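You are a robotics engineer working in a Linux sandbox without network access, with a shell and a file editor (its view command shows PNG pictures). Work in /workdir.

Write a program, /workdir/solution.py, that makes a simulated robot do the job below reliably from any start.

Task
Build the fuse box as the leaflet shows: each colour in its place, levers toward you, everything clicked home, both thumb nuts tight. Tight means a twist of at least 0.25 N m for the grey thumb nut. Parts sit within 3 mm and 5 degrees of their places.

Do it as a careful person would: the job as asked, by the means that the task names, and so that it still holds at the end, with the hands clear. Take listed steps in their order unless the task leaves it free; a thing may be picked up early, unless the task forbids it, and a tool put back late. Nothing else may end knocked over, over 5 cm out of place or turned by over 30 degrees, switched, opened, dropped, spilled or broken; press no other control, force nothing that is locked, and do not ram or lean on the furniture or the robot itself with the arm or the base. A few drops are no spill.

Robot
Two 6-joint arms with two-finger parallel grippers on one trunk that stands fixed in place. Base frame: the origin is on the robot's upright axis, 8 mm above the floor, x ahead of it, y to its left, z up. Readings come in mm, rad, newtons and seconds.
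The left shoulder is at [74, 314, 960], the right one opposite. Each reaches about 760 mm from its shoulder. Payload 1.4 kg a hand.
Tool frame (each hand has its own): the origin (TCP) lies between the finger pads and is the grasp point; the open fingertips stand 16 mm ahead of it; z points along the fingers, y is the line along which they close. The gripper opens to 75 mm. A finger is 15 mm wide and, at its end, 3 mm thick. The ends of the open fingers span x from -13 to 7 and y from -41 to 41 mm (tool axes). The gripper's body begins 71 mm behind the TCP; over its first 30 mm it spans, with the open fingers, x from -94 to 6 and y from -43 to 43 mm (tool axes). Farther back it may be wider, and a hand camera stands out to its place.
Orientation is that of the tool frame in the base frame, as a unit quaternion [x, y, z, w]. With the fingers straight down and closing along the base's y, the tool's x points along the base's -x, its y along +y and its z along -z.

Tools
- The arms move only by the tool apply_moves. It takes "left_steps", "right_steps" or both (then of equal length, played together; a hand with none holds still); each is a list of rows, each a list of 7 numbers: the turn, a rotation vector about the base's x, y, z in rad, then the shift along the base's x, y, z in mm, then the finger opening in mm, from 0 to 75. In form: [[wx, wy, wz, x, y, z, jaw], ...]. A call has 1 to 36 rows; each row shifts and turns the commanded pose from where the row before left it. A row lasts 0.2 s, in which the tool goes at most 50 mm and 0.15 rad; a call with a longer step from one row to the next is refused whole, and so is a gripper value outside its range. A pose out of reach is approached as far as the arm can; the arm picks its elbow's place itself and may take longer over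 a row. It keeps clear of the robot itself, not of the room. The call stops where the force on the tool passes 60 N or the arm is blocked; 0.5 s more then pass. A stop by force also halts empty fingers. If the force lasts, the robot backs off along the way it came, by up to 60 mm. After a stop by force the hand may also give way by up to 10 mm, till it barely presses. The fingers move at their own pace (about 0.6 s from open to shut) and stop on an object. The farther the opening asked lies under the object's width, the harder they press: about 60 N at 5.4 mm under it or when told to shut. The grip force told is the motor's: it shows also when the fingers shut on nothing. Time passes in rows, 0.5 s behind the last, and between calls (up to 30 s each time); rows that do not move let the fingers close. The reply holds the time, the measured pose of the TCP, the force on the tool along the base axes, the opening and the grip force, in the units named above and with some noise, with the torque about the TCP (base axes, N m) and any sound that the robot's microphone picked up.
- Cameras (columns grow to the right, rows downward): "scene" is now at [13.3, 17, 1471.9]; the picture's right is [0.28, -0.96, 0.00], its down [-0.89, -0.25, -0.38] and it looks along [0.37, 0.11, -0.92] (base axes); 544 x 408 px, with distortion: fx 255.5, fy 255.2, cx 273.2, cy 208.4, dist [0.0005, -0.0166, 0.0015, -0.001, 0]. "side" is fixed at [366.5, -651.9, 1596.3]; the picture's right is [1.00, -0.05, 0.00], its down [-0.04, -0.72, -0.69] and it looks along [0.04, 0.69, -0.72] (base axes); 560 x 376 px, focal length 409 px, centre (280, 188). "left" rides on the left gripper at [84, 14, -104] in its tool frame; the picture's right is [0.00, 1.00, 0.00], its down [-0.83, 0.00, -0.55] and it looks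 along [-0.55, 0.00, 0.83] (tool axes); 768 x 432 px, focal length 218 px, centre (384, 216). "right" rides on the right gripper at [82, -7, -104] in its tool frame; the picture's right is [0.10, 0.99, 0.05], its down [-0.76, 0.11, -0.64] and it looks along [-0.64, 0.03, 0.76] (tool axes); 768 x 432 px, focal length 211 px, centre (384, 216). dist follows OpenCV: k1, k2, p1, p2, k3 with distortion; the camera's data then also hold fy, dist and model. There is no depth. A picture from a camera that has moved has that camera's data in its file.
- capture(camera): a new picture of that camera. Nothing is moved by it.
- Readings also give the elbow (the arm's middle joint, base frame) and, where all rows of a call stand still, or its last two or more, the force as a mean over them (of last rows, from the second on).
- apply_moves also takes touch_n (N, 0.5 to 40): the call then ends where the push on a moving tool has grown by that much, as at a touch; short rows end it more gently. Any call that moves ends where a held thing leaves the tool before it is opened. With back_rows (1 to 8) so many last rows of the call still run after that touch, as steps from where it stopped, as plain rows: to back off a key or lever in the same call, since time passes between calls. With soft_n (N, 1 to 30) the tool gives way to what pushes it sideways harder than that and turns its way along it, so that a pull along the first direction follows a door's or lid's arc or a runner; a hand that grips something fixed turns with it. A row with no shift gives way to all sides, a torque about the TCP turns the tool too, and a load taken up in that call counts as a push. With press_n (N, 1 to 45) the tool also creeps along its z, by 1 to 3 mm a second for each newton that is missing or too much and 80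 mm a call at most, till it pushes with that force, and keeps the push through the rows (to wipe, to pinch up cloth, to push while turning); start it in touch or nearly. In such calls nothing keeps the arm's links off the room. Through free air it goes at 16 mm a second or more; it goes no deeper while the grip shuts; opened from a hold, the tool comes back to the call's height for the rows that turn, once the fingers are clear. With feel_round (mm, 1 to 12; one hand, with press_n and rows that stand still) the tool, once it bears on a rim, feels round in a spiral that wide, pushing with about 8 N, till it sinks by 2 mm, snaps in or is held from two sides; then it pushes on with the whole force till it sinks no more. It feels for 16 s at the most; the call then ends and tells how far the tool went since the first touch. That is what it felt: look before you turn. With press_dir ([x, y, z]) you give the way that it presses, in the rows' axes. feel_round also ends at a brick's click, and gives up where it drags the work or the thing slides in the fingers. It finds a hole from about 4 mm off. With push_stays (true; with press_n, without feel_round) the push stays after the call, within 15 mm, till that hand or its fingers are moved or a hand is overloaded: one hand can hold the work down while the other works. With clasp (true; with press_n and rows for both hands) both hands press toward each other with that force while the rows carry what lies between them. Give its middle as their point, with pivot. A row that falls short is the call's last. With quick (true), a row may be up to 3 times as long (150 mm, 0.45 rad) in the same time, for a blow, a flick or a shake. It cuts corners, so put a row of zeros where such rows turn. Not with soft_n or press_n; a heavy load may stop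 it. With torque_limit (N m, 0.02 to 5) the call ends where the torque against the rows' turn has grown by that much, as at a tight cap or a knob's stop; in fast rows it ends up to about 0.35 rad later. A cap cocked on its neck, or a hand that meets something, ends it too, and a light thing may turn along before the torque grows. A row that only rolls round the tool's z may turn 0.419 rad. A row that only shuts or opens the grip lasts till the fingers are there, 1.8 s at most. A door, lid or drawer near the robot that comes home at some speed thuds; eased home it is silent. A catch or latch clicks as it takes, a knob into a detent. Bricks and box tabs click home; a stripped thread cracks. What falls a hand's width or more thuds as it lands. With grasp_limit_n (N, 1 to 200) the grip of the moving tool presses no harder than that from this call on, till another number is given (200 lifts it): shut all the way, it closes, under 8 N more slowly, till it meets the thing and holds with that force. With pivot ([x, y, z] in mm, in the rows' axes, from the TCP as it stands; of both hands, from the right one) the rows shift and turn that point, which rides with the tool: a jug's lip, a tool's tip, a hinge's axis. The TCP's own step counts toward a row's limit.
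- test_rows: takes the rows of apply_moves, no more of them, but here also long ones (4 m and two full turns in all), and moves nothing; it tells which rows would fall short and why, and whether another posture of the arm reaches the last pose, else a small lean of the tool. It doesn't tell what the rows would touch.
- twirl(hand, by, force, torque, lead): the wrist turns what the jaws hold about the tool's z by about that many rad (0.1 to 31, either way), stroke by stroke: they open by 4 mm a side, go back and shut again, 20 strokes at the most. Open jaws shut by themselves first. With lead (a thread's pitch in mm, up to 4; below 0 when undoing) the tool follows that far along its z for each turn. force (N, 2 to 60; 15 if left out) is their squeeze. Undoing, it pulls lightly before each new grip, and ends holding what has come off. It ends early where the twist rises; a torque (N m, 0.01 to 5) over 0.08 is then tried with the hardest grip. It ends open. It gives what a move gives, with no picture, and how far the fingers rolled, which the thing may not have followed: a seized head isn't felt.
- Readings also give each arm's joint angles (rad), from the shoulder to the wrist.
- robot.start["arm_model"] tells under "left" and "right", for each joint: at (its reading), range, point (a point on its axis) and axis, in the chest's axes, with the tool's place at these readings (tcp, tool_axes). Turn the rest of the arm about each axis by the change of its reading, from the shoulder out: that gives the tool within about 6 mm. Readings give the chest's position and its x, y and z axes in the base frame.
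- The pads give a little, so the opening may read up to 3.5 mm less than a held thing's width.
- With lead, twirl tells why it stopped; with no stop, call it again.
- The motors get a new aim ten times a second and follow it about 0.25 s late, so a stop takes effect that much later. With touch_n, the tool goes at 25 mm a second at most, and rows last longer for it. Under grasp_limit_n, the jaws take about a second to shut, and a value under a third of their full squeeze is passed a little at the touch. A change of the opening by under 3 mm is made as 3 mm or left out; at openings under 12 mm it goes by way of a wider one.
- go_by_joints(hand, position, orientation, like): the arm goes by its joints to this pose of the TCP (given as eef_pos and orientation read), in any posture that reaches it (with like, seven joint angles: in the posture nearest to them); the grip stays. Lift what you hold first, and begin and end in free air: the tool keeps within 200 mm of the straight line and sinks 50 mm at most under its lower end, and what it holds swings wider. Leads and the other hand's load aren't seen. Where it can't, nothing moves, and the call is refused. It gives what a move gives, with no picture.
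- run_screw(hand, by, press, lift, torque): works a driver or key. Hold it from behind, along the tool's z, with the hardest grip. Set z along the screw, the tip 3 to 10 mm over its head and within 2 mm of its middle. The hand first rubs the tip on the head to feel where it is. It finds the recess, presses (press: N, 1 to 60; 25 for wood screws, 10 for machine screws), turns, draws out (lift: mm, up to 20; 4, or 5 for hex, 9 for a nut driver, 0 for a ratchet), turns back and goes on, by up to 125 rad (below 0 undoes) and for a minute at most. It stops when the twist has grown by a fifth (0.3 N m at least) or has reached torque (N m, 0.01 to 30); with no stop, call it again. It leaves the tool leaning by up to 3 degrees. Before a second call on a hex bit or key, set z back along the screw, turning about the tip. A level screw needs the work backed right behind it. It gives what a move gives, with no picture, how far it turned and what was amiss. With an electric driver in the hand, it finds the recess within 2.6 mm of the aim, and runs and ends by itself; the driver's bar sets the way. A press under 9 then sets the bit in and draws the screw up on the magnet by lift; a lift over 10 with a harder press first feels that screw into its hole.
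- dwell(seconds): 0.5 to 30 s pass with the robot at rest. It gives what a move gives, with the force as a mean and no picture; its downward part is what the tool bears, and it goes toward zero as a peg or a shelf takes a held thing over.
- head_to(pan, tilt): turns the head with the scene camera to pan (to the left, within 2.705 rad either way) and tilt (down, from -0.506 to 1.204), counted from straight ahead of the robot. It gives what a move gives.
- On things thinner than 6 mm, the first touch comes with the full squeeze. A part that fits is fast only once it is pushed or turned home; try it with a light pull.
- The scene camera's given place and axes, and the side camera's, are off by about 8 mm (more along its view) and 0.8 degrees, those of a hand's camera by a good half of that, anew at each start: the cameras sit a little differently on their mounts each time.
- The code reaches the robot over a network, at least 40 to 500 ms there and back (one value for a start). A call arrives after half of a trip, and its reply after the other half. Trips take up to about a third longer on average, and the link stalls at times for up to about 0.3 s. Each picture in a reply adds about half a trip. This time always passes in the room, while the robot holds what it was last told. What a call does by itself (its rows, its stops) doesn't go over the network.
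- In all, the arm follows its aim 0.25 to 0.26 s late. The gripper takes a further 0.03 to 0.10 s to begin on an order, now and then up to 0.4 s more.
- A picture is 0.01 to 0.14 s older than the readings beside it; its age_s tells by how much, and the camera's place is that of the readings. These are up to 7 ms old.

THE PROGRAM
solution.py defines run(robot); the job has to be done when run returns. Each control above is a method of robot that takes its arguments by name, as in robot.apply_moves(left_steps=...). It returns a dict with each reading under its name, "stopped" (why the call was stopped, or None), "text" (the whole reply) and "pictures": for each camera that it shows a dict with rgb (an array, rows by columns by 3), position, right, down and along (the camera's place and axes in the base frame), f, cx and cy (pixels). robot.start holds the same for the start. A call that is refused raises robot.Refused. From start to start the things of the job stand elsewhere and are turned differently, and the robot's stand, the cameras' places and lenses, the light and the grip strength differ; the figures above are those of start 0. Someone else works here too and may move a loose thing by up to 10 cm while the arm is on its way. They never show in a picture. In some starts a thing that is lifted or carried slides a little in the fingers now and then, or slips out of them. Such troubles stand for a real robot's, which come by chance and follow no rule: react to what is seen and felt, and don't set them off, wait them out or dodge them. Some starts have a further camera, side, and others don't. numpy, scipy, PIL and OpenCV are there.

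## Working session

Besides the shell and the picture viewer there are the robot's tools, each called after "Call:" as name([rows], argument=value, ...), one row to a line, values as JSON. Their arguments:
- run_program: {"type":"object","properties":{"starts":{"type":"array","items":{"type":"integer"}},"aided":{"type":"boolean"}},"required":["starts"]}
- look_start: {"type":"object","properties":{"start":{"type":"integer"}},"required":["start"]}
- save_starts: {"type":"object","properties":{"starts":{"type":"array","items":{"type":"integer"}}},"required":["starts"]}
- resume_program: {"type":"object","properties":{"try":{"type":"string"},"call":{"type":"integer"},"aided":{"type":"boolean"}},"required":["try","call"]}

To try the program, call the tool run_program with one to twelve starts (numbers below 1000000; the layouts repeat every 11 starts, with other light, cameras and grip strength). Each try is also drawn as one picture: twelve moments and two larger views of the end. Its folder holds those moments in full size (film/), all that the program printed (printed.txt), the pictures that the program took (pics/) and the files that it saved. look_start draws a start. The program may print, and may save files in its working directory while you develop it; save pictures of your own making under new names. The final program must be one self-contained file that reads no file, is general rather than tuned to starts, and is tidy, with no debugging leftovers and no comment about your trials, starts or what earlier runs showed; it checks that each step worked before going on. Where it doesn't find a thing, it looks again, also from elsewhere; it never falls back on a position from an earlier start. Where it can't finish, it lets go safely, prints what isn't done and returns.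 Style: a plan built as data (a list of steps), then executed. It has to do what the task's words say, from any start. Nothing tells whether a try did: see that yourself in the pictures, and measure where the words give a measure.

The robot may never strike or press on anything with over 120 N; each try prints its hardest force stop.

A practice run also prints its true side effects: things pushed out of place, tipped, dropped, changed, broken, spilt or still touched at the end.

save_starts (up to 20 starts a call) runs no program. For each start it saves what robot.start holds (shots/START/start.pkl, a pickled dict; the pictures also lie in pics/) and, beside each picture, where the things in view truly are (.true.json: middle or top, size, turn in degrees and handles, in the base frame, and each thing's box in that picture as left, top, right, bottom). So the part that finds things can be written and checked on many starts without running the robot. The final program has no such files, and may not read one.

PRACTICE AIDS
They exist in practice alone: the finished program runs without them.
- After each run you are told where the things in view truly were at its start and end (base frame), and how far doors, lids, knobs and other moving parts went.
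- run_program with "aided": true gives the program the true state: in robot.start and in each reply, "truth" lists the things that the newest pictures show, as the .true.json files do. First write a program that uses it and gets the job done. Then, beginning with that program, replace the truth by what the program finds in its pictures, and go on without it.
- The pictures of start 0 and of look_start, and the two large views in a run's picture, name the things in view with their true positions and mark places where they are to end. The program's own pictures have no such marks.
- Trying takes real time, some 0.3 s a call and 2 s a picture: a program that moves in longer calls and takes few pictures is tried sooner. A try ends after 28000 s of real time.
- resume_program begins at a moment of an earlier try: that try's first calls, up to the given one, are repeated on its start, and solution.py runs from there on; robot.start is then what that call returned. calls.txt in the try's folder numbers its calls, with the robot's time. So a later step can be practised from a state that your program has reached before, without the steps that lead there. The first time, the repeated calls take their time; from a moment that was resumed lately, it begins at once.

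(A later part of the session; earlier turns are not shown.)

```bash
cd /workdir && cat src/f_find.py
```

```text
# --------------------------------------------------------------------------------------------
# Finding things by their colours
# --------------------------------------------------------------------------------------------

BINS = (24, 56, 56)     # brightness and two hues
GROUND = ('wood', 'table', 'mat')


def colour_codes(rgb):
    light, *hues = np.moveaxis(np.log(rgb + 25) @ HUE_AXES, -1, 0)
    stretch = 27 / np.sqrt(np.hypot(*hues) + 0.12)
    places = [(light - 5.8) * 6] + [hue * stretch + 28 for hue in hues]
    return np.ravel_multi_index([place.astype(np.int32) for place in places], BINS, mode='clip')


@cache
def colour_odds(name, rgb):
    """Log odds of each colour code for a paint on faces that look sideways, and on faces that look up."""
    chance, tables, ground = np.random.default_rng(0), [], name in GROUND
    doubt, shadow = (0.1, 0.65) if ground else (0.25, 0.3)
    for level, wander, bounce, gloss in ((0.56, 0.33, 0.085 if name == 'white' else 0.14, 0.02), (1, 0.17, 0.02, 0.08)):
        a, b, c, d, e = chance.normal(size=(5, 20000, 1))
        colour = np.mean(rgb) + (rgb - np.mean(rgb)) * np.exp(doubt * a)
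        colour += chance.normal(size=colour.shape) * 0.2 * doubt * np.ptp(rgb)
        warmth = (bounce * abs(c) + 0.02 * np.roll(c, 1) - 0.01) * [0.8, 0, -1]
        colour *= level * np.exp(wander * b - shadow * np.maximum(e - 0.3, 0) + warmth)
        colour += (230 - colour) * gloss * np.maximum(d, 0) ** 2 * (not ground)
        if name == 'fir':       # it shows in thin lines only, which blend with what is around
            colour += (colour[:, 1:2] * [1.25, 1, 0.45] - colour) * np.clip(0.15 + 0.25 * np.roll(d, 2), 0, 0.6)
            colour *= np.exp(0.3 * d) * 0.8 / np.sqrt(level)
            colour += (PAINTS['wood'] - colour) * np.clip(0.2 * np.roll(d, 1), 0, 0.4)
        codes = colour_codes(np.clip(colour + chance.normal(size=colour.shape) * 2, 0, 255))
        density = gaussian_filter(np.bincount(codes, minlength=np.prod(BINS)).reshape(BINS).astype(float), 0.7)
        tables.append(np.log(60 * density / density.max() + 1).ravel())
    return np.array(tables, np.float32)


def learn_colours(views, items):
    """From known items: gains that make a camera's white white, and the paints as it then shows them."""
    seen = {name: [] for name in ('white',) + GROUND}
    for view in views:
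        drawing = Drawing(view, items + view.own, fine=1)
        paint = (drawing.paint * (drawing.rise > 0.9))[drawing.face]
        for name, found in seen.items():
            found.append(view.rgb[cv2.erode((paint == PAINT[name]).astype(np.uint8), np.ones((3, 3))) > 0][::7])
    palette = np.array(list(PAINTS.values()), np.float32)
    white = np.vstack(seen.pop('white'))
    cast = np.median(unit(white[white.max(1) <= max(250, np.percentile(white.max(1), 10))]), axis=0)
    gain = palette[PAINT['white']] / cast / np.percentile(np.linalg.norm(white, axis=1), 60)
    for name, found in seen.items():
        found = np.vstack(found) * gain
        hues = (np.log(found + 25) @ HUE_AXES)[:, 1:]
        commonest = np.median(hues, axis=0)
        for _ in range(6):
            near = np.linalg.norm(hues - commonest, axis=1)
            near = near <= np.percentile(near, 35)
            commonest = hues[near].mean(0)
        palette[PAINT[name]] = np.percentile(found[near], 60, axis=0)
    return gain.astype(np.float32), palette


class Search:
    """Looks in several views for what the known items leave unexplained."""

    def __init__(self, views, world, without=()):
        self.views, self.ground, self.chance = views, world.ground, world.chance
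        self.level = world.board.pose[2, 3]
        self.codes = [colour_codes(view.rgb) for view in views]
        self.odds = [np.array([colour_odds(name, tuple(rgb)) for name, rgb in zip(PAINTS, view.palette)])
                     for view in views]
        self.explain(world.items(without))

    def explain(self, items):
        self.items, self.known, self.nearness = items, [], []
        for view, code, odds in zip(self.views, self.codes, self.odds):
            drawing = Drawing(view, items + view.own, fine=1)
            paint = drawing.paint[drawing.face]
            known = odds[paint, (drawing.rise > 0.7).astype(int)[drawing.face], code]
            known = np.where(paint > 0, known, odds[1:].max((0, 1))[code] - 0.5)
            self.known.append(np.maximum(known, 0.7))
            self.nearness.append(drawing.nearness)

    def score(self, shape, poses, count=240):
        """From -1 to 1: how much better the pictures are explained with the shape at each pose."""
        points, normals, paints = (a[:count] for a in shape.dots)
        points, normals = np.c_[points, np.ones(len(points))].T.astype(np.float32), normals.T.astype(np.float32)
        looks = (2 * paints + (poses[:, 2, :3] @ normals > 0.7)) * np.prod(BINS)
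        total, weight = np.outer([-0.03, 0.1], np.full(len(poses), len(paints)))
        for view, code, odds, known, nearness in zip(self.views, self.codes, self.odds, self.known, self.nearness):
            M = (inv(view.pose) @ poses)[:, :3].astype(np.float32)
            middle = view.pixels(M[:, :, 3])
            some = np.flatnonzero((M[:, 2, 3] > 40) & (abs(middle - view.centre) < view.size * 0.6).all(1))
            local, facing = M[some] @ points, M[some, :, :3] @ normals
            near = 1 / np.maximum(local[:, 2], 10)
            u, v = ((local[:, k] * near * view.f + view.centre[k]).astype(np.int32) for k in (0, 1))
            inside = (u >= 0) & (u < view.size[0]) & (v >= 0) & (v < view.size[1])
            at = (v * view.size[0] + u) * inside
            share = np.maximum(-(local * facing).sum(1), 0) / (local ** 2).sum(1) * view.f
            share *= inside & (nearness.take(at) * (local[:, 2] - 6) < 1)
            gain = np.clip((odds.take(looks[some] + code.take(at)) - known.take(at)) / 2.5, -1, 1)
            total[some] += (share * gain).sum(1)
            weight[some] += share.sum(1)
        return total / weight

    def evidence(self, shape, T):
        """How many pixels the shape covers at this pose, and how many more of them it explains better than worse."""
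        gains = [np.zeros(20)]
        for view, code, odds, known in zip(self.views, self.codes, self.odds, self.known):
            if view.shows(apply(T, shape.middle)):
                (u0, v0), (u1, v1) = window = view.window([(shape, T)], 1)
                drawing = Drawing(view, [(shape, T)] + self.items + view.own, window, fine=1)
                paint = drawing.paint[drawing.face]
                gain = odds[paint, (drawing.rise > 0.7).astype(int)[drawing.face], code[v0:v1, u0:u1]] - known[v0:v1, u0:u1]
                gain = np.where(np.isin(paint, FICKLE), np.maximum(2.5 - known[v0:v1, u0:u1], 0), gain)
                gains.append(np.clip(gain / 2.5, -1, 1)[drawing.mask(0)])
        return sum(map(len, gains)), sum(map(np.sum, gains))

    def in_the_open(self, shape, poses):
        centres = poses[:, :3] @ [*shape.middle, 1]
        return np.all([(abs(apply(inv(T), centres + up * UP) - other.middle) > other.high - other.middle - 2).any(1)
                       for other, T in self.items if other.radius < 200 for up in (0, 20)], axis=0)

    def merit(self, shape, rests, poses, count=240):
        """The score, less something for poses that lean, float or sink."""
        corners = poses[:, :3, :3] @ shape.corners[::3].T + poses[:, :3, 3:]
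        level = self.ground(corners.transpose(0, 2, 1).reshape(-1, 3))[0].reshape(corners[:, 2].shape)
        height = (corners[:, 2] - level).min(1)
        lean = 1 - (poses[:, 2, :3] @ np.array(rests)[:, 2, :3].T).max(1)
        return self.score(shape, poses, count) - np.minimum(5 * lean, 0.1) - np.minimum((height - 1) ** 2 / 250, 0.6)

    def guesses(self, shape, rests, paint, count):
        """Resting poses that put a point of this paint on an unexplained pixel of its colour."""
        poses = [np.zeros((0, 4, 4))]
        points, normals, paints = shape.dots
        pairs = np.argwhere((np.array(rests)[:, 2, :3] @ normals.T > (0.5 if paint == 'white' else -0.5)) & (paints == PAINT[paint]))
        for view, code, odds, known in zip(self.views, self.codes, self.odds, self.known):
            own = odds[PAINT[paint], 1] if paint == 'white' else odds[PAINT[paint]].max(0)
            likely = (own > odds[1:].max((0, 1)) - 2)[code] & (own[code] > known + 1.5)
            pixels = np.argwhere(likely)[:, ::-1] + 0.5
            spots = view.on_level(pixels, self.level + 20)
            pixels = pixels[self.ground(spots)[1] & (np.linalg.norm(spots - view.pose[:3, 3], axis=1) < 900)]
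            if len(pixels) < 3 or not len(pairs):
                continue
            n = min(count // len(self.views), 50 * len(pixels))
            pixels = pixels[self.chance.integers(len(pixels), size=n)]
            rest, point = pairs[self.chance.integers(len(pairs), size=n)].T
            T = np.array(rests)[rest]
            T[:, :3, :3] = Rotation.from_rotvec(self.chance.uniform(0, 2 * np.pi, (n, 1)) * UP).as_matrix() @ T[:, :3, :3]
            arm = np.einsum('nij,nj->ni', T[:, :3, :3], points[point])
            rise = arm[:, 2:] - (T[:, 2, :3] @ shape.corners.T).min(1, keepdims=True)
            level = self.ground(view.on_level(pixels, self.level + rise))[0]
            T[:, :3, 3] = view.on_level(pixels, level[:, None] + rise) - arm
            poses.append(T[self.ground(T[:, :3, 3])[1]])
        return np.concatenate(poses)

    def improve(self, shape, rests, T):
        """Climbs from a pose to the best one nearby."""
        middle = shift(shape.middle)
        for size in (1.0, 0.8, 0.6, 0.45, 0.3, 0.2):
            steps = self.chance.normal(size=(160, 6)) * self.freedom(shape) * size
            steps[0] = 0
            poses = np.tile(T @ middle, (len(steps), 1, 1))
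            poses[:, :3, :3] = Rotation.from_rotvec(steps[:, 3:]).as_matrix() @ poses[:, :3, :3]
            poses[:, :3, 3] += steps[:, :3]
            best = np.argsort(-self.merit(shape, rests, poses @ inv(middle), 140))[:5]
            T = nudge(T @ middle, steps[best].mean(0)) @ inv(middle)
        return T

    @staticmethod
    def freedom(shape):
        """How far a roughly known pose may be off."""
        return np.r_[5, 5, 2, np.array([2, 2, 7]) / max(shape.radius, 20)]

    def settle(self, shape, T, reaches=(5, 3, 2)):
        """Fits a pose to the edges in the nearest views.  Gives it with the share of edges that were found."""
        centre = apply(T, shape.middle)
        views = sorted((v for v in self.views if v.shows(centre)), key=lambda v: np.linalg.norm(v.pose[:3, 3] - centre))
        for reach in reaches:
            sets = [Edges(Drawing(view, [(shape, T)] + self.items + view.own, view.window([(shape, T)], 8)), 0, reach)
                    for view in views[:7]]
            A = screws(inv(T) @ shift(centre)) * self.freedom(shape) * max(0.7, reach / 6)
            x, _, support = adjust([[edges for edges in sets if len(edges.points)]], [T], np.zeros(6), A @ A.T)
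            T = T @ twist(x)
        return T, support[0]

    def best(self, shape, rests, poses, count=8):
        """The best pose near any of these, with its merit by colours and by edges."""
        poses = poses[self.in_the_open(shape, poses)]
        for dots, kept in ((16, 5000), (60, 500), (240, 500)):
            poses = poses[np.argsort(-self.score(shape, poses, dots))[:kept]]
        found, tried = [], np.zeros(len(poses))
        while len(poses) and len(found) < 2 * count:
            found.append(self.improve(shape, rests, poses[0]))
            away = np.linalg.norm((poses - poses[0])[:, :3] @ [*shape.middle, 1], axis=1)
            alike = (poses[:, :3, :3] * poses[0, :3, :3]).sum((1, 2)) > 2.5
            tried += away < 50
            keep = ((away > 0.4 * shape.radius) | ~alike) & (tried < 5 + count * (away.max() < 50))
            poses, tried = poses[keep], tried[keep]
        found = np.reshape(found, (-1, 4, 4))
        scores = self.merit(shape, rests, found) - 2 * ~self.in_the_open(shape, found)
        best = [self.settle(shape, found[i]) for i in np.argsort(-scores)[:count] if scores[i] > -0.05]
        best = [(self.merit(shape, rests, T[None])[0] + 2 * support, T) for T, support in best
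                if support > 0.1 and self.in_the_open(shape, T[None])[0]]
        return max(best, key=lambda pair: pair[0], default=(0, None))

    def find(self, part, rests, paints, enough):
        """Where a part lies, if it is in sight.  Where it seems to be, all ways of lying are tried."""
        shape = part.shape
        merit, T = self.best(shape, rests, np.concatenate([self.guesses(shape, rests, paint, 30000) for paint in paints]))
        if 0.2 < merit < 1:
            x, y, _ = centre = apply(T, shape.middle)
            poses = np.array([turn('z', a) @ rest @ shift(-shape.middle) for rest in rests for a in range(0, 360, 5)])
            poses[:, 2, 3] += self.ground(centre)[0] - (poses[:, 2, :3] @ shape.corners.T + poses[:, 2, 3:]).min(1)
            poses = np.concatenate([shift(x + a, y + b, 0) @ poses for a in range(-8, 9, 4) for b in range(-8, 9, 4)])
            merit, T = max((merit, T), self.best(shape, rests, poses), key=lambda pair: pair[0])
        return T if merit > enough else None

    def rivals(self, part):
        """The poses that look like a part's own, and for each how much better (log) it agrees with the pictures."""
        shape, kind, T = part.shape, KINDS[part.kind], part.pose
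        poses = [T] + [T @ A for A in kind.look_alikes]
        if isinstance(part.parent, Hand):
            misfits = [abs(np.ptp(apply(inv(part.parent.pose) @ U, shape.corners)[:, 1]) - part.parent.width) for U in poses]
            possible = np.array(misfits) < misfits[0] + 1.5
        else:
            ups = np.array([(rest @ twin)[2, :3] for rest in kind.rests for twin in kind.twins])
            possible = [U is T or (ups @ U[2, :3]).max() > 0.8 for U in poses]
            poses = [shift((apply(T, shape.corners).min(0) - apply(U, shape.corners).min(0)) * UP) @ U for U in poses]
        area, evidence, support = np.zeros((3, len(poses)))
        for k in np.flatnonzero(possible):
            poses[k], support[k] = self.settle(shape, poses[k])
            area[k], evidence[k] = self.evidence(shape, poses[k])
        evidence += max(0.3 * area.max() - evidence[possible].max(), 0)
        worth = np.log(np.maximum(evidence, 1) * (support + 0.3))
        return poses[1:], np.where(possible, np.clip(worth - worth[0], -1, 3), -1)[1:]

    def has_moved(self, part):
        """Whether a part is plainly seen near by, but not where it was taken to be."""
        shape, kind = part.shape, KINDS[part.kind]
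        T, support = self.settle(shape, part.pose)
        T = self.find(part, kind.rests, kind.paints, max(self.merit(shape, kind.rests, T[None])[0] + 2 * support + 0.3, 0.6))
        return T is not None and 10 < cdist(apply(T, shape.corners), apply(part.pose, shape.corners)).min(1).max() < 150


def from_above(view, image, z, x, y):
    """The image laid onto the level z, in steps of 3 mm."""
    X, Y = np.meshgrid(np.arange(*x, 3.0), np.arange(*y, 3.0), indexing='ij')
    return np.log(sample(image, view.project(np.dstack([X, Y, np.full(X.shape, z)]))) + 25)


def find_base(view, shapes, guess, distance, turns):
    """The base's rough pose near a guess, by comparing top views.  Gives the likeness and the pose."""
    x, y, z = guess[:3, 3].round() + 8 * UP
    seen = from_above(view, view.rgb, z, (x - 120 - distance, x + 120 + distance),
                      (y - 150 - distance, y + 150 + distance))
    found = []
    for angle in turns:
        T = guess @ turn('z', angle)
        drawn = Drawing(view, [(shape, T) for shape in shapes], fine=1).rgb
        model = from_above(view, drawn, z, (x - 120, x + 120), (y - 150, y + 150))
        _, likeness, _, (j, i) = cv2.minMaxLoc(cv2.matchTemplate(seen, model, cv2.TM_CCOEFF_NORMED))
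        found.append((likeness, shift(3 * i - distance, 3 * j - distance, 0) @ T))
    return max(found, key=lambda pair: pair[0])
```

```bash
cd /workdir && cat src/g_world.py
```

```text
# --------------------------------------------------------------------------------------------
# What is where: one Kalman filter over the arms' errors and the poses of all things
# --------------------------------------------------------------------------------------------

STATES = 1 + 6 * 32     # the kit's scale, then blocks of six numbers


def spread(mm, degrees, level=1.0):
    """Six standard deviations.  A small `level` is for a thing that stays flat on what bears it."""
    return np.array([mm, mm, mm * level, degrees * DEG * level, degrees * DEG * level, degrees * DEG])


class Frame:
    """An uncertain pose, kept relative to whatever carries it."""

    def __init__(self, slot, parent=None, rel=None):
        self.slot, self.parent, self.rel = slot, parent, rel

    @property
    def pose(self):
        return self.parent.pose @ self.rel if self.parent else self.rel

    def motion(self):
        """How each state moves this frame."""
        J = self.parent.motion() if self.parent else np.zeros((6, STATES))
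        J[:, self.slot] += screws(self.pose)
        return J

    def correct(self, change):
        if self.rel is not None:
            self.rel = self.rel @ twist(change[self.slot])


class Thing(Frame):
    """A frame with a shape.  `shown` edge points were looked for last, and the share `support` found."""

    def __init__(self, slot, kind, shape):
        super().__init__(slot)
        self.kind, self.shape, self.shown, self.support = kind, shape, 0, 0.0
        self.last_place = self.grasp = self.grip_width = None
        self.doubts = np.zeros(1)       # the log odds of each look-alike of its pose

    @property
    def centre(self):
        return apply(self.pose, self.shape.middle)

    @property
    def seen(self):
        return self.shown >= 12 and self.support >= 0.16


class Arm:
    """An arm whose joints truly stand off their readings, by an offset and by sagging."""

    def __init__(self, slot, side):
        self.slot, self.side = slot, side
        self.errors = np.r_[np.zeros(6), 0, 0.08, 0, 0.32, 0.15, 0] * DEG
        self.q = self.pose = self.screws = None

    def bends(self, q):
        return self.errors[:6] + self.errors[6:] * torques(self.side, q)

    def read(self, q):
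        self.q = q
        self.pose, points, axes = linkage(self.side, q + self.bends(q))
        self.screws = np.c_[np.cross(points, axes), axes].T

    def motion(self):
        J = np.zeros((6, STATES))
        J[:, self.slot] = np.c_[self.screws, self.screws * torques(self.side, self.q)]
        return J

    def correct(self, change):
        self.errors = self.errors + change[self.slot]
        self.read(self.q)


class Hand(Frame):
    """The true tool frame of an arm, with its camera and its fingers."""

    def __init__(self, world, side, start):
        super().__init__(world.claim(), Arm(world.claim(12), side), np.eye(4))
        self.side, self.arm, self.width = side, self.parent, None
        self.mount = inv(reading_pose(start, side)) @ View(start['pictures'][side]).told
        self.camera = Frame(world.claim(), self, self.mount)
        self.fingers = Thing(world.claim(), 'fingers', None)
        self.fingers.parent, self.fingers.rel = self, np.eye(4)
        self.gain, self.palette = np.ones(3, np.float32), np.array(list(PAINTS.values()), np.float32)
        self.read(start)
        self.looked_from, self.aim, self.jaw = self.arm.q, reading_pose(start, side), 75.0

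    def read(self, reading):
        self.arm.read(joints(self.side, reading_pose(reading, self.side))[0])
        self.open_to(reading[self.side + '_gripper_width'])
        self.force = np.array(reading.get(self.side + '_mean force', reading[self.side + '_wrist_force']))
        self.torque = np.array(reading[self.side + '_ft_torque'])

    def open_to(self, width):
        if self.width is None or abs(width - self.width) > 0.05:
            self.width = width
            self.fingers.shape, self.palm = Shape(fingers_model(width, range(3))), Shape(palm_model(width))

    def reach(self, T):
        """The joint readings that put the tool truly at these poses, and the margin of reach."""
        if T.ndim > 2:
            return joints(self.side, T, self.arm.bends(STRETCHED))
        T = T @ inv(self.rel)
        return joints(self.side, T, self.arm.bends(joints(self.side, T, self.arm.bends(self.arm.q))[0]))

    def items(self):
        return [(self.fingers.shape, self.pose), (self.palm, self.pose)]


def reading_pose(reading, side):
    return pose(Rotation.from_quat(reading[side + '_orientation']).as_matrix(), reading[side + '_eef_pos'])


class World:
    def __init__(self, start):
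        self.scale, self.cov, self.claimed = 1.0, np.zeros((STATES, STATES)), 1
        self.hands = {side: Hand(self, side, start) for side in SIDES}
        self.chance = np.random.default_rng(0)
        self.table, self.trunk = Shape(table_model()), Shape(trunk_model())
        self.leaflet, self.leaflet_rel = Shape(leaflet_model(230, 'unknown')), shift(-45, 238, TABLE_Z)
        self.things = [Thing(self.claim(), name, Shape(kind.solids))
                       for name, kind in KINDS.items() for _ in range(kind.count)]
        self.board, self.base, *self.parts = self.things

    def claim(self, count=6):
        self.claimed += count
        return slice(self.claimed - count, self.claimed)

    def doubt(self):
        """Keeps the estimates of the arms, the board and the base, but trusts them no more than at first."""
        deviations = np.zeros(STATES)
        deviations[0] = 0.03
        for hand in self.hands.values():
            deviations[hand.arm.slot] = np.array([2, 1, 1, 2.5, 2, 2.5, 0, 0.04, 0.08, 0.1, 0.3, 0]) * DEG
            deviations[hand.camera.slot] = spread(3.5, 0.5)
        deviations[self.board.slot] = spread(20, 3) * [1, 1, 0.6, 0, 0, 1]
        deviations[self.base.slot] = spread(1.5, 1, 0.05)
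        self.cov = np.diag(deviations ** 2)

    def known(self):
        return [thing for thing in self.things if thing.rel is not None]

    def kit_shapes(self):
        return [self.base.shape, self.board.shape, self.table]

    def scenery(self):
        return [(self.trunk, np.eye(4)), (self.table, self.board.pose), (self.leaflet, self.board.pose @ self.leaflet_rel)]

    def held_by(self, hand):
        return next((part for part in self.known() if part.parent is hand), None)

    def items(self, without=()):
        """What stands and lies about, as shapes with poses."""
        resting = [thing for thing in self.known() if thing not in without and not isinstance(thing.parent, Hand)]
        return [(thing.shape, thing.pose) for thing in resting] + self.scenery()

    def moving_items(self):
        held = [part for part in self.known() if isinstance(part.parent, Hand)]
        return [(part.shape, part.pose) for part in held] + [item for hand in self.hands.values() for item in hand.items()]

    def relief(self, without=(), extra=()):
        return Relief([*self.items(without), *extra], self.board.pose @ turn('z', rotvec(self.base.rel)[2] / DEG))

    def ground(self, points):
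        """The height of the board or table under points, and whether they are over the open table."""
        x, y, _ = apply(inv(self.board.pose), points).T / self.scale
        on_board = (abs(x) < BOARD_X) & (y > BOARD_Y[0]) & (y < BOARD_Y[1])
        level = self.board.pose[2, 3] + np.where(on_board, BOARD_Z * self.scale, TABLE_Z)
        return level, (x > -620) & (x < 560) & (points[..., 0] > 200) & (y < np.where(abs(x + 45) < 245, 255, 330))

    def put(self, thing, T, parent, deviations, about=None):
        """Gives a thing a new pose and carrier."""
        thing.parent, thing.rel = parent, inv(parent.pose) @ T if parent else T
        self.cov[thing.slot] = self.cov[:, thing.slot] = 0
        self.loosen(thing, deviations, about)

    def lose(self, thing):
        thing.last_place = thing.centre
        thing.parent = thing.rel = None
        self.cov[thing.slot] = self.cov[:, thing.slot] = 0

    def loosen(self, frame, deviations, about=None):
        """Allows for a motion along and about the axes of `about` (by default upright, at its centre)."""
        A = screws(inv(frame.pose) @ (shift(frame.centre) if about is None else about)) * deviations
        self.cov[frame.slot, frame.slot] += A @ A.T

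    def relative_motion(self, frame, other):
        return screws(inv(frame.pose)) @ (frame.motion() - other.motion())

    def correct(self, change):
        for hand in self.hands.values():
            for frame in (hand.arm, hand, hand.camera):
                frame.correct(change)
        for thing in self.things:
            thing.correct(change)
        if change[0]:
            self.scale *= 1 + change[0]
            for thing in self.things:
                thing.shape = Shape(KINDS[thing.kind].solids, self.scale)

    def fix_scale(self):
        self.cov -= np.outer(self.cov[0], self.cov[0]) / self.cov[0, 0]
        self.cov[0] = self.cov[:, 0] = 0

    def enter(self, hand, view):
        """Puts the hand where it took the view.  What is unexplained of its pose fades as it moves."""
        hand.arm.read(joints(hand.side, view.told @ inv(hand.mount))[0])
        for each in self.hands.values():
            keep = 0.95 * np.exp(-np.linalg.norm(each.arm.q - each.looked_from) / 0.6)
            each.rel, each.looked_from = twist(keep * gap(np.eye(4), each.rel)), each.arm.q
            self.cov[each.slot] *= keep
            self.cov[:, each.slot] *= keep
            self.loosen(each, spread(0.6, 0.2) * np.sqrt(1 - keep ** 2), each.pose @ shift(WRIST))
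        view.pose = hand.camera.pose

    def assume(self, hand, thing, T):
        """Shifts the estimates so that the hand's camera has the thing about where T appears now."""
        J = self.relative_motion(thing, hand.camera)
        S = J @ self.cov @ J.T + np.diag(spread(3, 3, 5) ** 2)
        self.correct(self.cov @ J.T @ np.linalg.solve(S, gap(np.eye(4), inv(thing.pose) @ T)))

    def catch_up(self, hand, view, thing):
        """Follows a thing that has slid, on what bears it or between the fingers.  Tells whether it has."""
        others = [item for item in self.items() + self.moving_items() if item[0] is not thing.shape]
        if isinstance(thing.parent, Hand):
            about, steps = thing.parent.pose @ shift(PAD_MIDDLE), np.array([10, 0, 10, 0, 25 * DEG, 0])
        else:
            about, steps = shift(thing.centre), np.array([16, 16, 0, 0, 0, 14 / thing.shape.radius])

        def edges(T, reach):
            item = thing.shape, T
            return Edges(Drawing(view, [item] + others, view.window([item], 8)), 0, reach)

        def fitted(T, rounds):
            for size, reach in rounds:
                found = edges(T, reach)
                if len(found.points) < 20:
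                    return T, 0.0
                T = T @ twist(found.likeliest(T, (screws(inv(T) @ about) * steps * size)[:, steps > 0]))
            A = screws(inv(T) @ about) * spread(1.2, 1.2)
            return T, adjust([[edges(T, 3)]], [T], np.zeros(6), A @ A.T)[2][0]

        (near, stayed), (far, slid) = fitted(thing.pose, [(0.12, 4)]), fitted(thing.pose, [(1, 28), (0.3, 10)])
        if slid < max(1.15 * stayed + 0.02, 0.22) or max(apart(near, far)) < 1.5:
            return False
        thing.rel = inv(thing.parent.pose) @ far
        self.loosen(thing, steps * 0.15, about)
        return True

    def observe(self, hand, view):
        """Fits everything that the view shows to its edges, and corrects the estimates by that."""
        moved, things = np.zeros(STATES), [hand.fingers] + self.known()
        others = [(hand.palm, hand.pose)] + self.scenery()
        others += [item for other in self.hands.values() if other is not hand for item in other.items()]
        for limit in (12, 10, 8, 6, 4, 3):
            view.pose, others[0] = hand.camera.pose, (hand.palm, hand.pose)
            drawing = Drawing(view, [(thing.shape, thing.pose) for thing in things] + others)
            sights = {thing: self._sight(hand, thing, drawing, i, limit) for i, thing in enumerate(things)}
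            used = [thing for thing in things if thing.shown >= 12]
            while used:
                J = np.vstack([sights[thing][0] for thing in used])
                S = J @ self.cov @ J.T + np.diag(np.tile(spread(0.2, 0.15) ** 2, len(used)))
                x, information, support = adjust([[sights[t][1]] for t in used], [t.pose for t in used], -J @ moved, S)
                for thing, share in zip(used, support):
                    thing.support = share
                if all(thing.seen for thing in used) or abs(x).max() > 8:
                    break
                used = [thing for thing in used if thing.seen]
            if not used:
                self.correct(-moved)
                break
            change = self.cov @ J.T @ np.linalg.solve(S, x + J @ moved) - moved
            self.correct(change)
            moved += change
            if abs(x.reshape(-1, 6) * [1, 1, 1, 50, 50, 50]).max() < 1.2:
                break
        if used:
            gain = J.T @ information @ np.linalg.solve(np.eye(len(S)) + S @ information, J)
            self.cov -= self.cov @ (gain + gain.T) / 2 @ self.cov
        view.pose, view.own = hand.camera.pose, self.moving_items()

    def _sight(self, hand, thing, drawing, index, limit):
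        """How the states move a thing in the picture, and its edges, sought as far off as it may be."""
        J = self.relative_motion(thing, hand.camera)
        eye = apply(inv(thing.pose), drawing.view.pose[:3, 3])
        if thing is not hand.fingers:
            J[:3, 0] = eye
        variance = np.diag(J @ self.cov @ J.T)
        doubt = np.sqrt(variance[:3].max() + variance[3:].max() * min(thing.shape.radius, 150) ** 2)
        edges = Edges(drawing, index, int(np.clip(2 + 2.5 * doubt * drawing.view.f / np.linalg.norm(eye), 3, limit)))
        thing.shown, thing.support = len(edges.points), 0.0
        return J, edges
```

```bash
cd /workdir && cat src/h_plan.py
```

```text
# --------------------------------------------------------------------------------------------
# Free space, grasps and routes
# --------------------------------------------------------------------------------------------

def skin(solids, spacing):
    """Points all over the faces of some solids."""
    points = []
    for low, high, _ in solids:
        sides = [(low[i - 1], low[i], high[i], high[i - 1]) for i in range(len(low))]
        for a, b, c, d in sides + [ring[::len(ring) // 4] for ring in (low, high)]:
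            u, v = (np.linspace(0, 1, int(np.linalg.norm(ends, axis=1).max() / spacing) + 2)
                    for ends in ([b - a, c - d], [d - a, c - b]))
            u, v = u[:, None, None], v[:, None]
            points.append(((a + u * (b - a)) * (1 - v) + (d + u * (c - d)) * v).reshape(-1, 3))
    return np.unique(np.vstack(points).round(1), axis=0).astype(np.float32)


@cache
def hand_points():
    """Groups of points on a shut hand: where, how they move with the opening, and which margins they want."""
    body = palm_model(0)[2:] + [block((68, 97), 24, (-122, -88), 'hand'), drum(-44, 0, 42, (-205, -130), 'hand', 8)]
    groups = [(skin(fingers_model(0, [0]), 3), 0.5, (0, 1, 2)), (skin(fingers_model(0, [1]), 5), 0.5, (0, 1, 2)),
              (skin(fingers_model(0, [2, 3]), 10), 0.5, (2, 3, 3)), (skin(body, 16), 0, (3, 4, 4))]
    return [(points.T, np.sign(points[:, 1]) * np.float32(rate), margins) for points, rate, margins in groups]


class Relief:
    """The heights of some items over a grid of 1 mm, grown by each of several margins (aside, up)."""
    MARGINS = ((1, 0), (2, 0), (4, 0), (8, 8), (16, 16))

    def __init__(self, items, frame):
        self.into = inv(frame)
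        corners = np.vstack([apply(self.into @ T, shape.corners) for shape, T in items])
        self.into = shift(*(20 - np.floor(corners.min(0)[:2])), 0) @ self.into
        heights = np.full((np.ptp(corners, axis=0)[:2] + 42).astype(int), -1e4, np.float32)
        for shape, T in items:
            corners, planes = apply(self.into @ T, shape.corners), shape.planes @ inv(self.into @ T)
            for s in range(len(shape.solids)):
                self._raise(heights, corners[slice(*shape.first_corner[s:s + 2])],
                            planes[slice(*shape.first_face[s:s + 2])])
        self.grown = [cv2.dilate(heights, np.ones((2 * aside + 1,) * 2, np.uint8)) + up for aside, up in self.MARGINS]

    @staticmethod
    def _raise(heights, corners, planes):
        (x0, y0, _), (x1, y1, _) = corners.min(0).astype(int), corners.max(0).astype(int) + 2
        x, y = np.ogrid[x0:x1, y0:y1]
        outline = cv2.convexHull(corners[:, :2].astype(np.float32))[:, 0]
        top = np.full((x1 - x0, y1 - y0), corners[:, 2].max(), np.float32)
        for a, b, c, d in planes[planes[:, 2] > 0.2]:
            np.minimum(top, -a / c * x - (b * y + d) / c, out=top)
        for (ax, ay), (bx, by) in zip(outline, np.roll(outline, -1, 0)):
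            top[(bx - ax) * (y - ay) < (by - ay) * (x - ax)] = -1e4
        np.maximum(heights[x0:x1, y0:y1], top, out=heights[x0:x1, y0:y1])

    def _over(self, points, margins):
        """For each margin, the heights over it of points given by pose, axis and point."""
        rows, columns = self.grown[0].shape
        x, y = (np.clip(points[:, k] + 0.5, 0, top - 1).astype(np.int32) for k, top in enumerate((rows, columns)))
        cell = x * columns + y
        return [points[:, 2] - self.grown[m].take(cell) for m in margins]

    def over(self, poses, points, margin):
        M = self.into @ poses
        return self._over(M[:, :3, :3] @ points.T + M[:, :3, 3:], [margin])[0]

    def cost(self, poses, openings, least=0):
        """How tight it is for a hand at each pose: zero if it is well clear, infinite if it would touch."""
        M, openings = (self.into @ poses)[:, :3].astype(np.float32), np.broadcast_to(np.float32(openings), len(poses))
        cost = np.zeros(len(poses))
        for points, rate, margins in hand_points():
            left = np.flatnonzero(np.isfinite(cost))
            places = M[left, :, :3] @ points + M[left, :, 3:] + (M[left, :, 1] * openings[left, None])[..., None] * rate
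            touch, tight, near = (h.min(1) for h in self._over(places, [max(m, least) for m in margins]))
            cost[left] += np.where(touch < 0, np.inf, 1.5 * (tight < 0) + 0.7 * (near < 0))
        return cost


TIP = 14.8
PAD = np.array([[-5.9, TIP], [5.8, TIP], [7.6, 1.8], [-17.5, 1.8]])     # its outline in the tool's x and z
PAD_MIDDLE = np.array([-1.5, 0, 8.5])


class Grasps:
    """The ways to hold a kind of part: tool poses in its frame, with widths, openings and costs."""

    def __init__(self, kind, scale):
        self.shape = Shape(kind.solids, scale)
        found = [grasp for patch in kind.patches for grasp in self._on_patch(patch, scale)]
        self.poses, self.widths, self.slants, self.costs = map(np.array, zip(*found))
        self.openings = np.maximum(self.widths + 9, 15)
        self.points = self.poses[:, :3] @ [*PAD_MIDDLE, 1]
        self.costs += kind.heft * np.linalg.norm(self.points - self.shape.middle, axis=1)

    @staticmethod
    def _on_patch(patch, scale):
        ranges = np.array([span(patch.x), span(patch.y), span(patch.z)]) * scale
        axis = 'xyz'.index(patch.axis)
        plane, width = [(axis + 1) % 3, (axis + 2) % 3], np.ptp(ranges[axis])
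        pad = np.mgrid[-17:8, -0.5:TIP:1].reshape(2, -1).T
        pad = pad[(pad[:, 0] > 0.9 * pad[:, 1] - 19.1) & (pad[:, 0] < 7.9 - 0.14 * pad[:, 1])]
        sizes = np.ptp(ranges[plane], axis=1)
        enough = min(70, 0.25 * sizes.prod(), 5 * sizes.min())
        for angle, sign in itertools.product(np.arange(24) * 15 * DEG, (-1, 1)):
            y, z = sign * np.eye(3)[axis], [np.cos(angle), np.sin(angle)] @ np.eye(3)[plane]
            R = np.c_[np.cross(y, z), y, z]
            choices = []
            for k in plane:
                size, ahead = np.ptp(ranges[k]), np.sign(z[k])
                count = 1 if size < 36 else 3 if size < 90 else 7
                spots = ranges[k].mean() + (np.arange(count) - count // 2) * (size - 16) / max(count - 1, 1)
                choices.append(list(spots - R[k] @ PAD_MIDDLE))
                if size < 36 and abs(z[k]) > 0.2:
                    lead = (ahead * PAD @ R[k, ::2]).max()
                    depths = [size - 0.7, size - 2.5] if size < 15 else [7, 11, 15]
                    choices[-1] += [ranges[k].mean() + ahead * (depth - size / 2 - lead) for depth in depths]
            for place in itertools.product(*choices):
                on = pad @ R[plane][:, ::2].T + place
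                on = on[((on > ranges[plane, 0]) & (on < ranges[plane, 1])).all(1)]
                if len(on) >= enough:
                    G = pose(R, ranges.mean(1))
                    G[plane, 3] = place
                    yield G, width, patch.slant, patch.cost + 150 / len(on)

    @cache
    def _open(self, up):
        R = pose(Rotation.align_vectors([UP], [up])[0].as_matrix())
        return np.isfinite(Relief([(self.shape, R)], np.eye(4)).cost(R @ self.poses, self.openings))

    def open_at(self, T):
        """Which grasps can be reached from above, as far as the part itself goes, when it has this pose."""
        k = np.argmax(abs(T[2, :3]))
        return self._open(tuple(np.eye(3)[k] * np.sign(T[2, k]))) & (self.poses[:, :3, 2] @ T[2, :3] < -0.2)


@cache
def grasps_of(kind, scale):
    return Grasps(KINDS[kind], scale)


def sits_well(world, part):
    """Whether a part sits in the fingers about as its grasp has it."""
    pads = shift(PAD_MIDDLE)
    distance, angle = apart(inv(part.rel) @ pads, grasps_of(part.kind, world.scale).poses[part.grasp] @ pads)
    return distance < 4 and angle < 7


def raised(T, height):
    return shift(0, 0, height) @ T


def reach_cost(hand, poses):
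    q, margin = hand.reach(poses)
    return np.where((margin > 3) & (np.sin(q[..., 4]) > 0.3), 10 / np.maximum(margin, 3), np.inf)


BALLS = np.array([[-2, 0, 5, 16], [-10, 0, -20, 23], [-20, 0, -50, 33], [-38, 0, -86, 69], [-42, 0, -160, 66],
                  [80, 0, -105, 28]], float)     # centres and radii of balls that hold a hand


def hand_balls(poses):
    return [(poses[:, :3] @ [x, y, z, 1], radius) for x, y, z, radius in BALLS]


def arm_balls(side, poses):
    points = linkage(side, joints(side, poses)[0])[1]
    return hand_balls(poses) + [(points[:, 2] + k / 5 * (points[:, 3] - points[:, 2]), radius)
                                for k, radius in enumerate((75, 55, 50, 58, 78, 82))]


def least_gap(first, second):
    """The least distance between two sets of balls, for each pair of their poses."""
    return np.min([cdist(a, b) - r - s for a, r in first for b, s in second], axis=0)


@dataclass
class Leg:
    """One action on a part's way: 'pick', 'lay', 'pass' or 'fit'."""
    action: str
    pose: np.ndarray = None     # of the part; for 'fit' it is counted from the part's place
    hand: Hand = None           # the hand that takes it
    grasp: int = None
    slant: float = 0.0
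    cost: float = 0.0
    then: 'Leg' = None          # what follows if the part comes to sit in the fingers as meant


class Route:
    """Finds the next leg for a part.  A hold is a hand and a grasp; costs are arrays over all holds."""
    LAY, PASS = 6.0, 14.0

    def __init__(self, world, part, goal, shunned):
        self.world, self.part, self.goal, self.kind = world, part, goal, KINDS[part.kind]
        self.grasps, self.hands = grasps_of(part.kind, world.scale), list(world.hands.values())
        self.relief, self.poses = world.relief([part]), self.grasps.poses.copy()
        self.taking = self.grasps.costs + np.zeros((2, 1))
        for hand, grasp in shunned:
            self.taking[self.hands.index(hand)] += 4 * np.exp(-self.unlike(self.poses[grasp]) / 15)
        self.held = None
        if part.parent in self.hands:
            self.held = self.hands.index(part.parent), part.grasp
            if not sits_well(world, part):
                self.poses[part.grasp] = inv(part.rel)

    def unlike(self, G):
        return np.linalg.norm((self.poses - G)[:, :3] * [30, 30, 30, 1], axis=(1, 2))

    def at(self, T, relief, tools=None):
        """The cost of each hold when the part has this pose."""
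        cost, some = np.full((2, len(self.poses)), np.inf), self.grasps.open_at(T)
        tools = T @ self.poses if tools is None else tools
        if self.held:
            own = tools[self.held[1]]
            some[self.held[1]] = own[2, 2] < -0.1 and abs(own[2, 1]) < 0.45
        some = np.flatnonzero(some)
        for i, hand in enumerate(self.hands):
            cost[i, some] = np.maximum(reach_cost(hand, tools[some]), reach_cost(hand, raised(tools[some], 35)))
        if relief:
            some = np.flatnonzero(np.isfinite(cost).any(0))
            cost[:, some] += np.maximum(relief.cost(tools[some], self.grasps.openings[some]),
                                        relief.cost(tools[some], self.grasps.widths[some]))
        return cost + 1.5 * (1 + tools[:, 2, 2])

    def pick_ups(self):
        """The ways to take the part from where it lies: its pose (or a twin), a slant, and the costs."""
        ways = []
        for twin, slant in itertools.product(self.kind.twins, (0, -10, 10, -20, 20)):
            if abs(slant) <= self.grasps.slants.max():
                T = self.part.pose @ twin
                tools = off_ground(self.world, slanted(T, self.poses, slant), self.grasps.openings)
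                cost = self.at(T, self.relief, tools) + np.where(abs(slant) <= self.grasps.slants, slant ** 2 / 40, np.inf)
                ways.append((T, slant, cost))
        return ways

    def lay_bys(self):
        """Poses on free level ground where the part could be laid to be taken anew, with rough costs."""
        shape, board = self.part.shape, self.world.board.pose
        spots = np.mgrid[250:520:20, -460:461:20, 0:1].reshape(3, -1).T.astype(float)
        spots[:, 2] = self.world.ground(spots)[0]
        ring = skin([drum(0, 0, min(shape.radius, 60) + 45, (22, 23), 'hand', 8)], 25)
        poses = np.tile(np.eye(4), (len(spots), 1, 1))
        poses[:, :3, 3] = spots
        crowded, found = 90 * (self.relief.over(poses, ring + 8 * UP, 4).min(1) < 0), []
        for rest in self.kind.lays or self.kind.rests:
            rest = rest @ shift(-shape.middle)
            x, y, z = apply(rest, shape.corners).max(0)
            foot, rest = skin([block(x, y, (0, 0), 'hand')], 12), raised(rest, z)
            floor = Relief([(Shape([block(30, 30, (-1, 0), 'wood')], 9), np.eye(4))], np.eye(4))
            low = floor.cost(rest @ self.poses, self.grasps.openings)
            for heading in range(0, 360, 30):
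                poses[:, :3, :3] = (board @ turn('z', heading))[:3, :3]
                level = self.relief.over(poses, foot, 3).min(1) > -9
                borne = self.relief.over(poses, foot * 0.9, 0).max(1) < 1
                for anchor in ([350, 0], [360, 220], [360, -220]):
                    cost = np.where(level & borne, np.linalg.norm(spots[:, :2] - anchor, axis=1) + crowded, np.inf)
                    if np.isfinite(cost.min()):
                        T = poses[np.argmin(cost)] @ rest
                        found.append((T, self.at(T, None) + low))
        return found

    def passes(self, givers, value):
        """For the holds in `givers`: the cost onward if the other hand takes the part in the air, and how."""
        air = np.tile(shift(400, 0, self.world.board.pose[2, 3] + 190), (500, 1, 1))
        air[:, :3, :3] = Rotation.random(len(air), random_state=0).as_matrix()
        air = air @ shift(-self.part.shape.middle)
        cost, legs = np.full(value.shape, np.inf), {}
        for i, j in ((0, 1), (1, 0)):
            onward = value[j] + self.taking[j]
            gives, takes = np.flatnonzero(givers[i]), np.argsort(onward)[:min(300, np.isfinite(onward).sum())]
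            if not len(gives) or not len(takes):
                continue
            ease = []
            for hand, some in ((self.hands[i], gives), (self.hands[j], takes)):
                tools = air[:, None] @ self.poses[some]
                inward = -np.sign(ROOT[hand.side][1]) * tools[..., 1, 2]
                ease.append((reach_cost(hand, tools) < 0.4) & (tools[..., 2, 2] < -0.15) & (inward > 0.1))
            common = ease[0].T.astype(np.float32) @ ease[1]
            room = least_gap(hand_balls(self.poses[gives]), hand_balls(self.poses[takes]))
            total = np.where((common > 0) & (room > 3), onward[takes] + 15 / np.maximum(room, 3) + 2 / (common + 1), np.inf)
            for a, b in enumerate(total.argmin(1)):
                cost[i, gives[a]] = total[a, b] + self.PASS
                legs[i, gives[a]] = Leg('pass', air[np.argmax(ease[0][:, a] & ease[1][:, b])], self.hands[j], takes[b])
        return cost, legs

    def next_leg(self):
        pick_ups = [] if self.held else self.pick_ups()
        start = np.min([cost + self.taking for *_, cost in pick_ups] + [self.taking + np.inf], axis=0)
        if self.held:
            start[self.held] = 0
        off_middle = np.linalg.norm((self.grasps.points - self.part.shape.middle)[:, :2], axis=1)
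        ends = np.array([self.at(self.goal @ twin, self.relief) for twin in self.kind.twins])
        ends += 0.03 * (off_middle - off_middle.min()) + 2 * (1 + self.poses[:, 2, 2])
        value = ends.min(0)
        stages = [(value, lambda hold: Leg('fit', self.kind.twins[ends[:, hold[0], hold[1]].argmin()]))]
        if (start + value).min() > start.min() + value.min() + self.LAY or not np.isfinite((start + value).min()):
            stages += self.detours(start, value)
        value, leg_for = min(stages, key=lambda stage: (start + stage[0]).min())
        hold = np.unravel_index(np.argmin(start + value), value.shape)
        if not np.isfinite(start[hold] + value[hold]):
            return None
        if self.held:
            leg = leg_for(hold)
        else:
            T, slant, _ = min(pick_ups, key=lambda way: way[2][hold])
            leg = Leg('pick', T, self.hands[hold[0]], hold[1], slant, then=leg_for(hold))
        leg.cost = start[hold] + value[hold]
        return leg

    def detours(self, start, direct):
        """The costs onward with ever more changes of hold, each with a function that tells the first of them."""
        poses, costs = map(np.array, zip(*self.lay_bys()))
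        checked, stages = set(), []

        def lay(value):
            while True:
                onward = (costs + value + self.taking).min((1, 2)) + self.LAY
                total = costs + onward[:, None, None]
                best = np.argmin((total + start).min((1, 2)))
                if best in checked:
                    stages.append((total.min(0), lambda hold: Leg('lay', poses[total[:, hold[0], hold[1]].argmin()])))
                    return np.minimum(value, total.min(0))
                checked.add(best)
                costs[best] = self.at(poses[best], self.relief)

        once = lay(direct)
        value = lay(once)
        if (start + value).min() > start.min() + direct.min() + self.PASS + self.LAY:
            givers = np.isfinite(start) | np.isfinite(costs).any(0) & (self.taking < self.taking.min() + 5)
            cost, legs = self.passes(givers & (once > direct.min() + self.PASS), once)
            stages.append((cost, lambda hold: legs[hold]))
            lay(lay(np.minimum(value, cost)))
        return stages


def slanted(T, grasps, slant):
    """Tool poses for grasps on a part at T, swung about a line through the pads along the part's length."""
    tools, R = T @ grasps, spin(T[:3, 0] * slant * DEG)
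    pads = tools[..., :3, :] @ [*PAD_MIDDLE, 1]
    tools[..., :3, :3] = R @ tools[..., :3, :3]
    tools[..., :3, 3] = pads - tools[..., :3, :3] @ PAD_MIDDLE
    return tools


def off_ground(world, tools, openings):
    """The tool poses, raised a little where the fingertips would scrape."""
    tools, cant = tools.copy(), abs(tools[:, 2, 1])
    tips = tools[:, 2, 3] + (tools[:, 2, :3:2] @ PAD.T).min(1) - cant * (openings / 2 + 3.4)
    tools[:, 2, 3] += np.clip(world.ground(tools[:, :3] @ [0, 0, TIP, 1])[0] + 0.2 - tips, 0, 1.5 + 12 * cant)
    return tools
```

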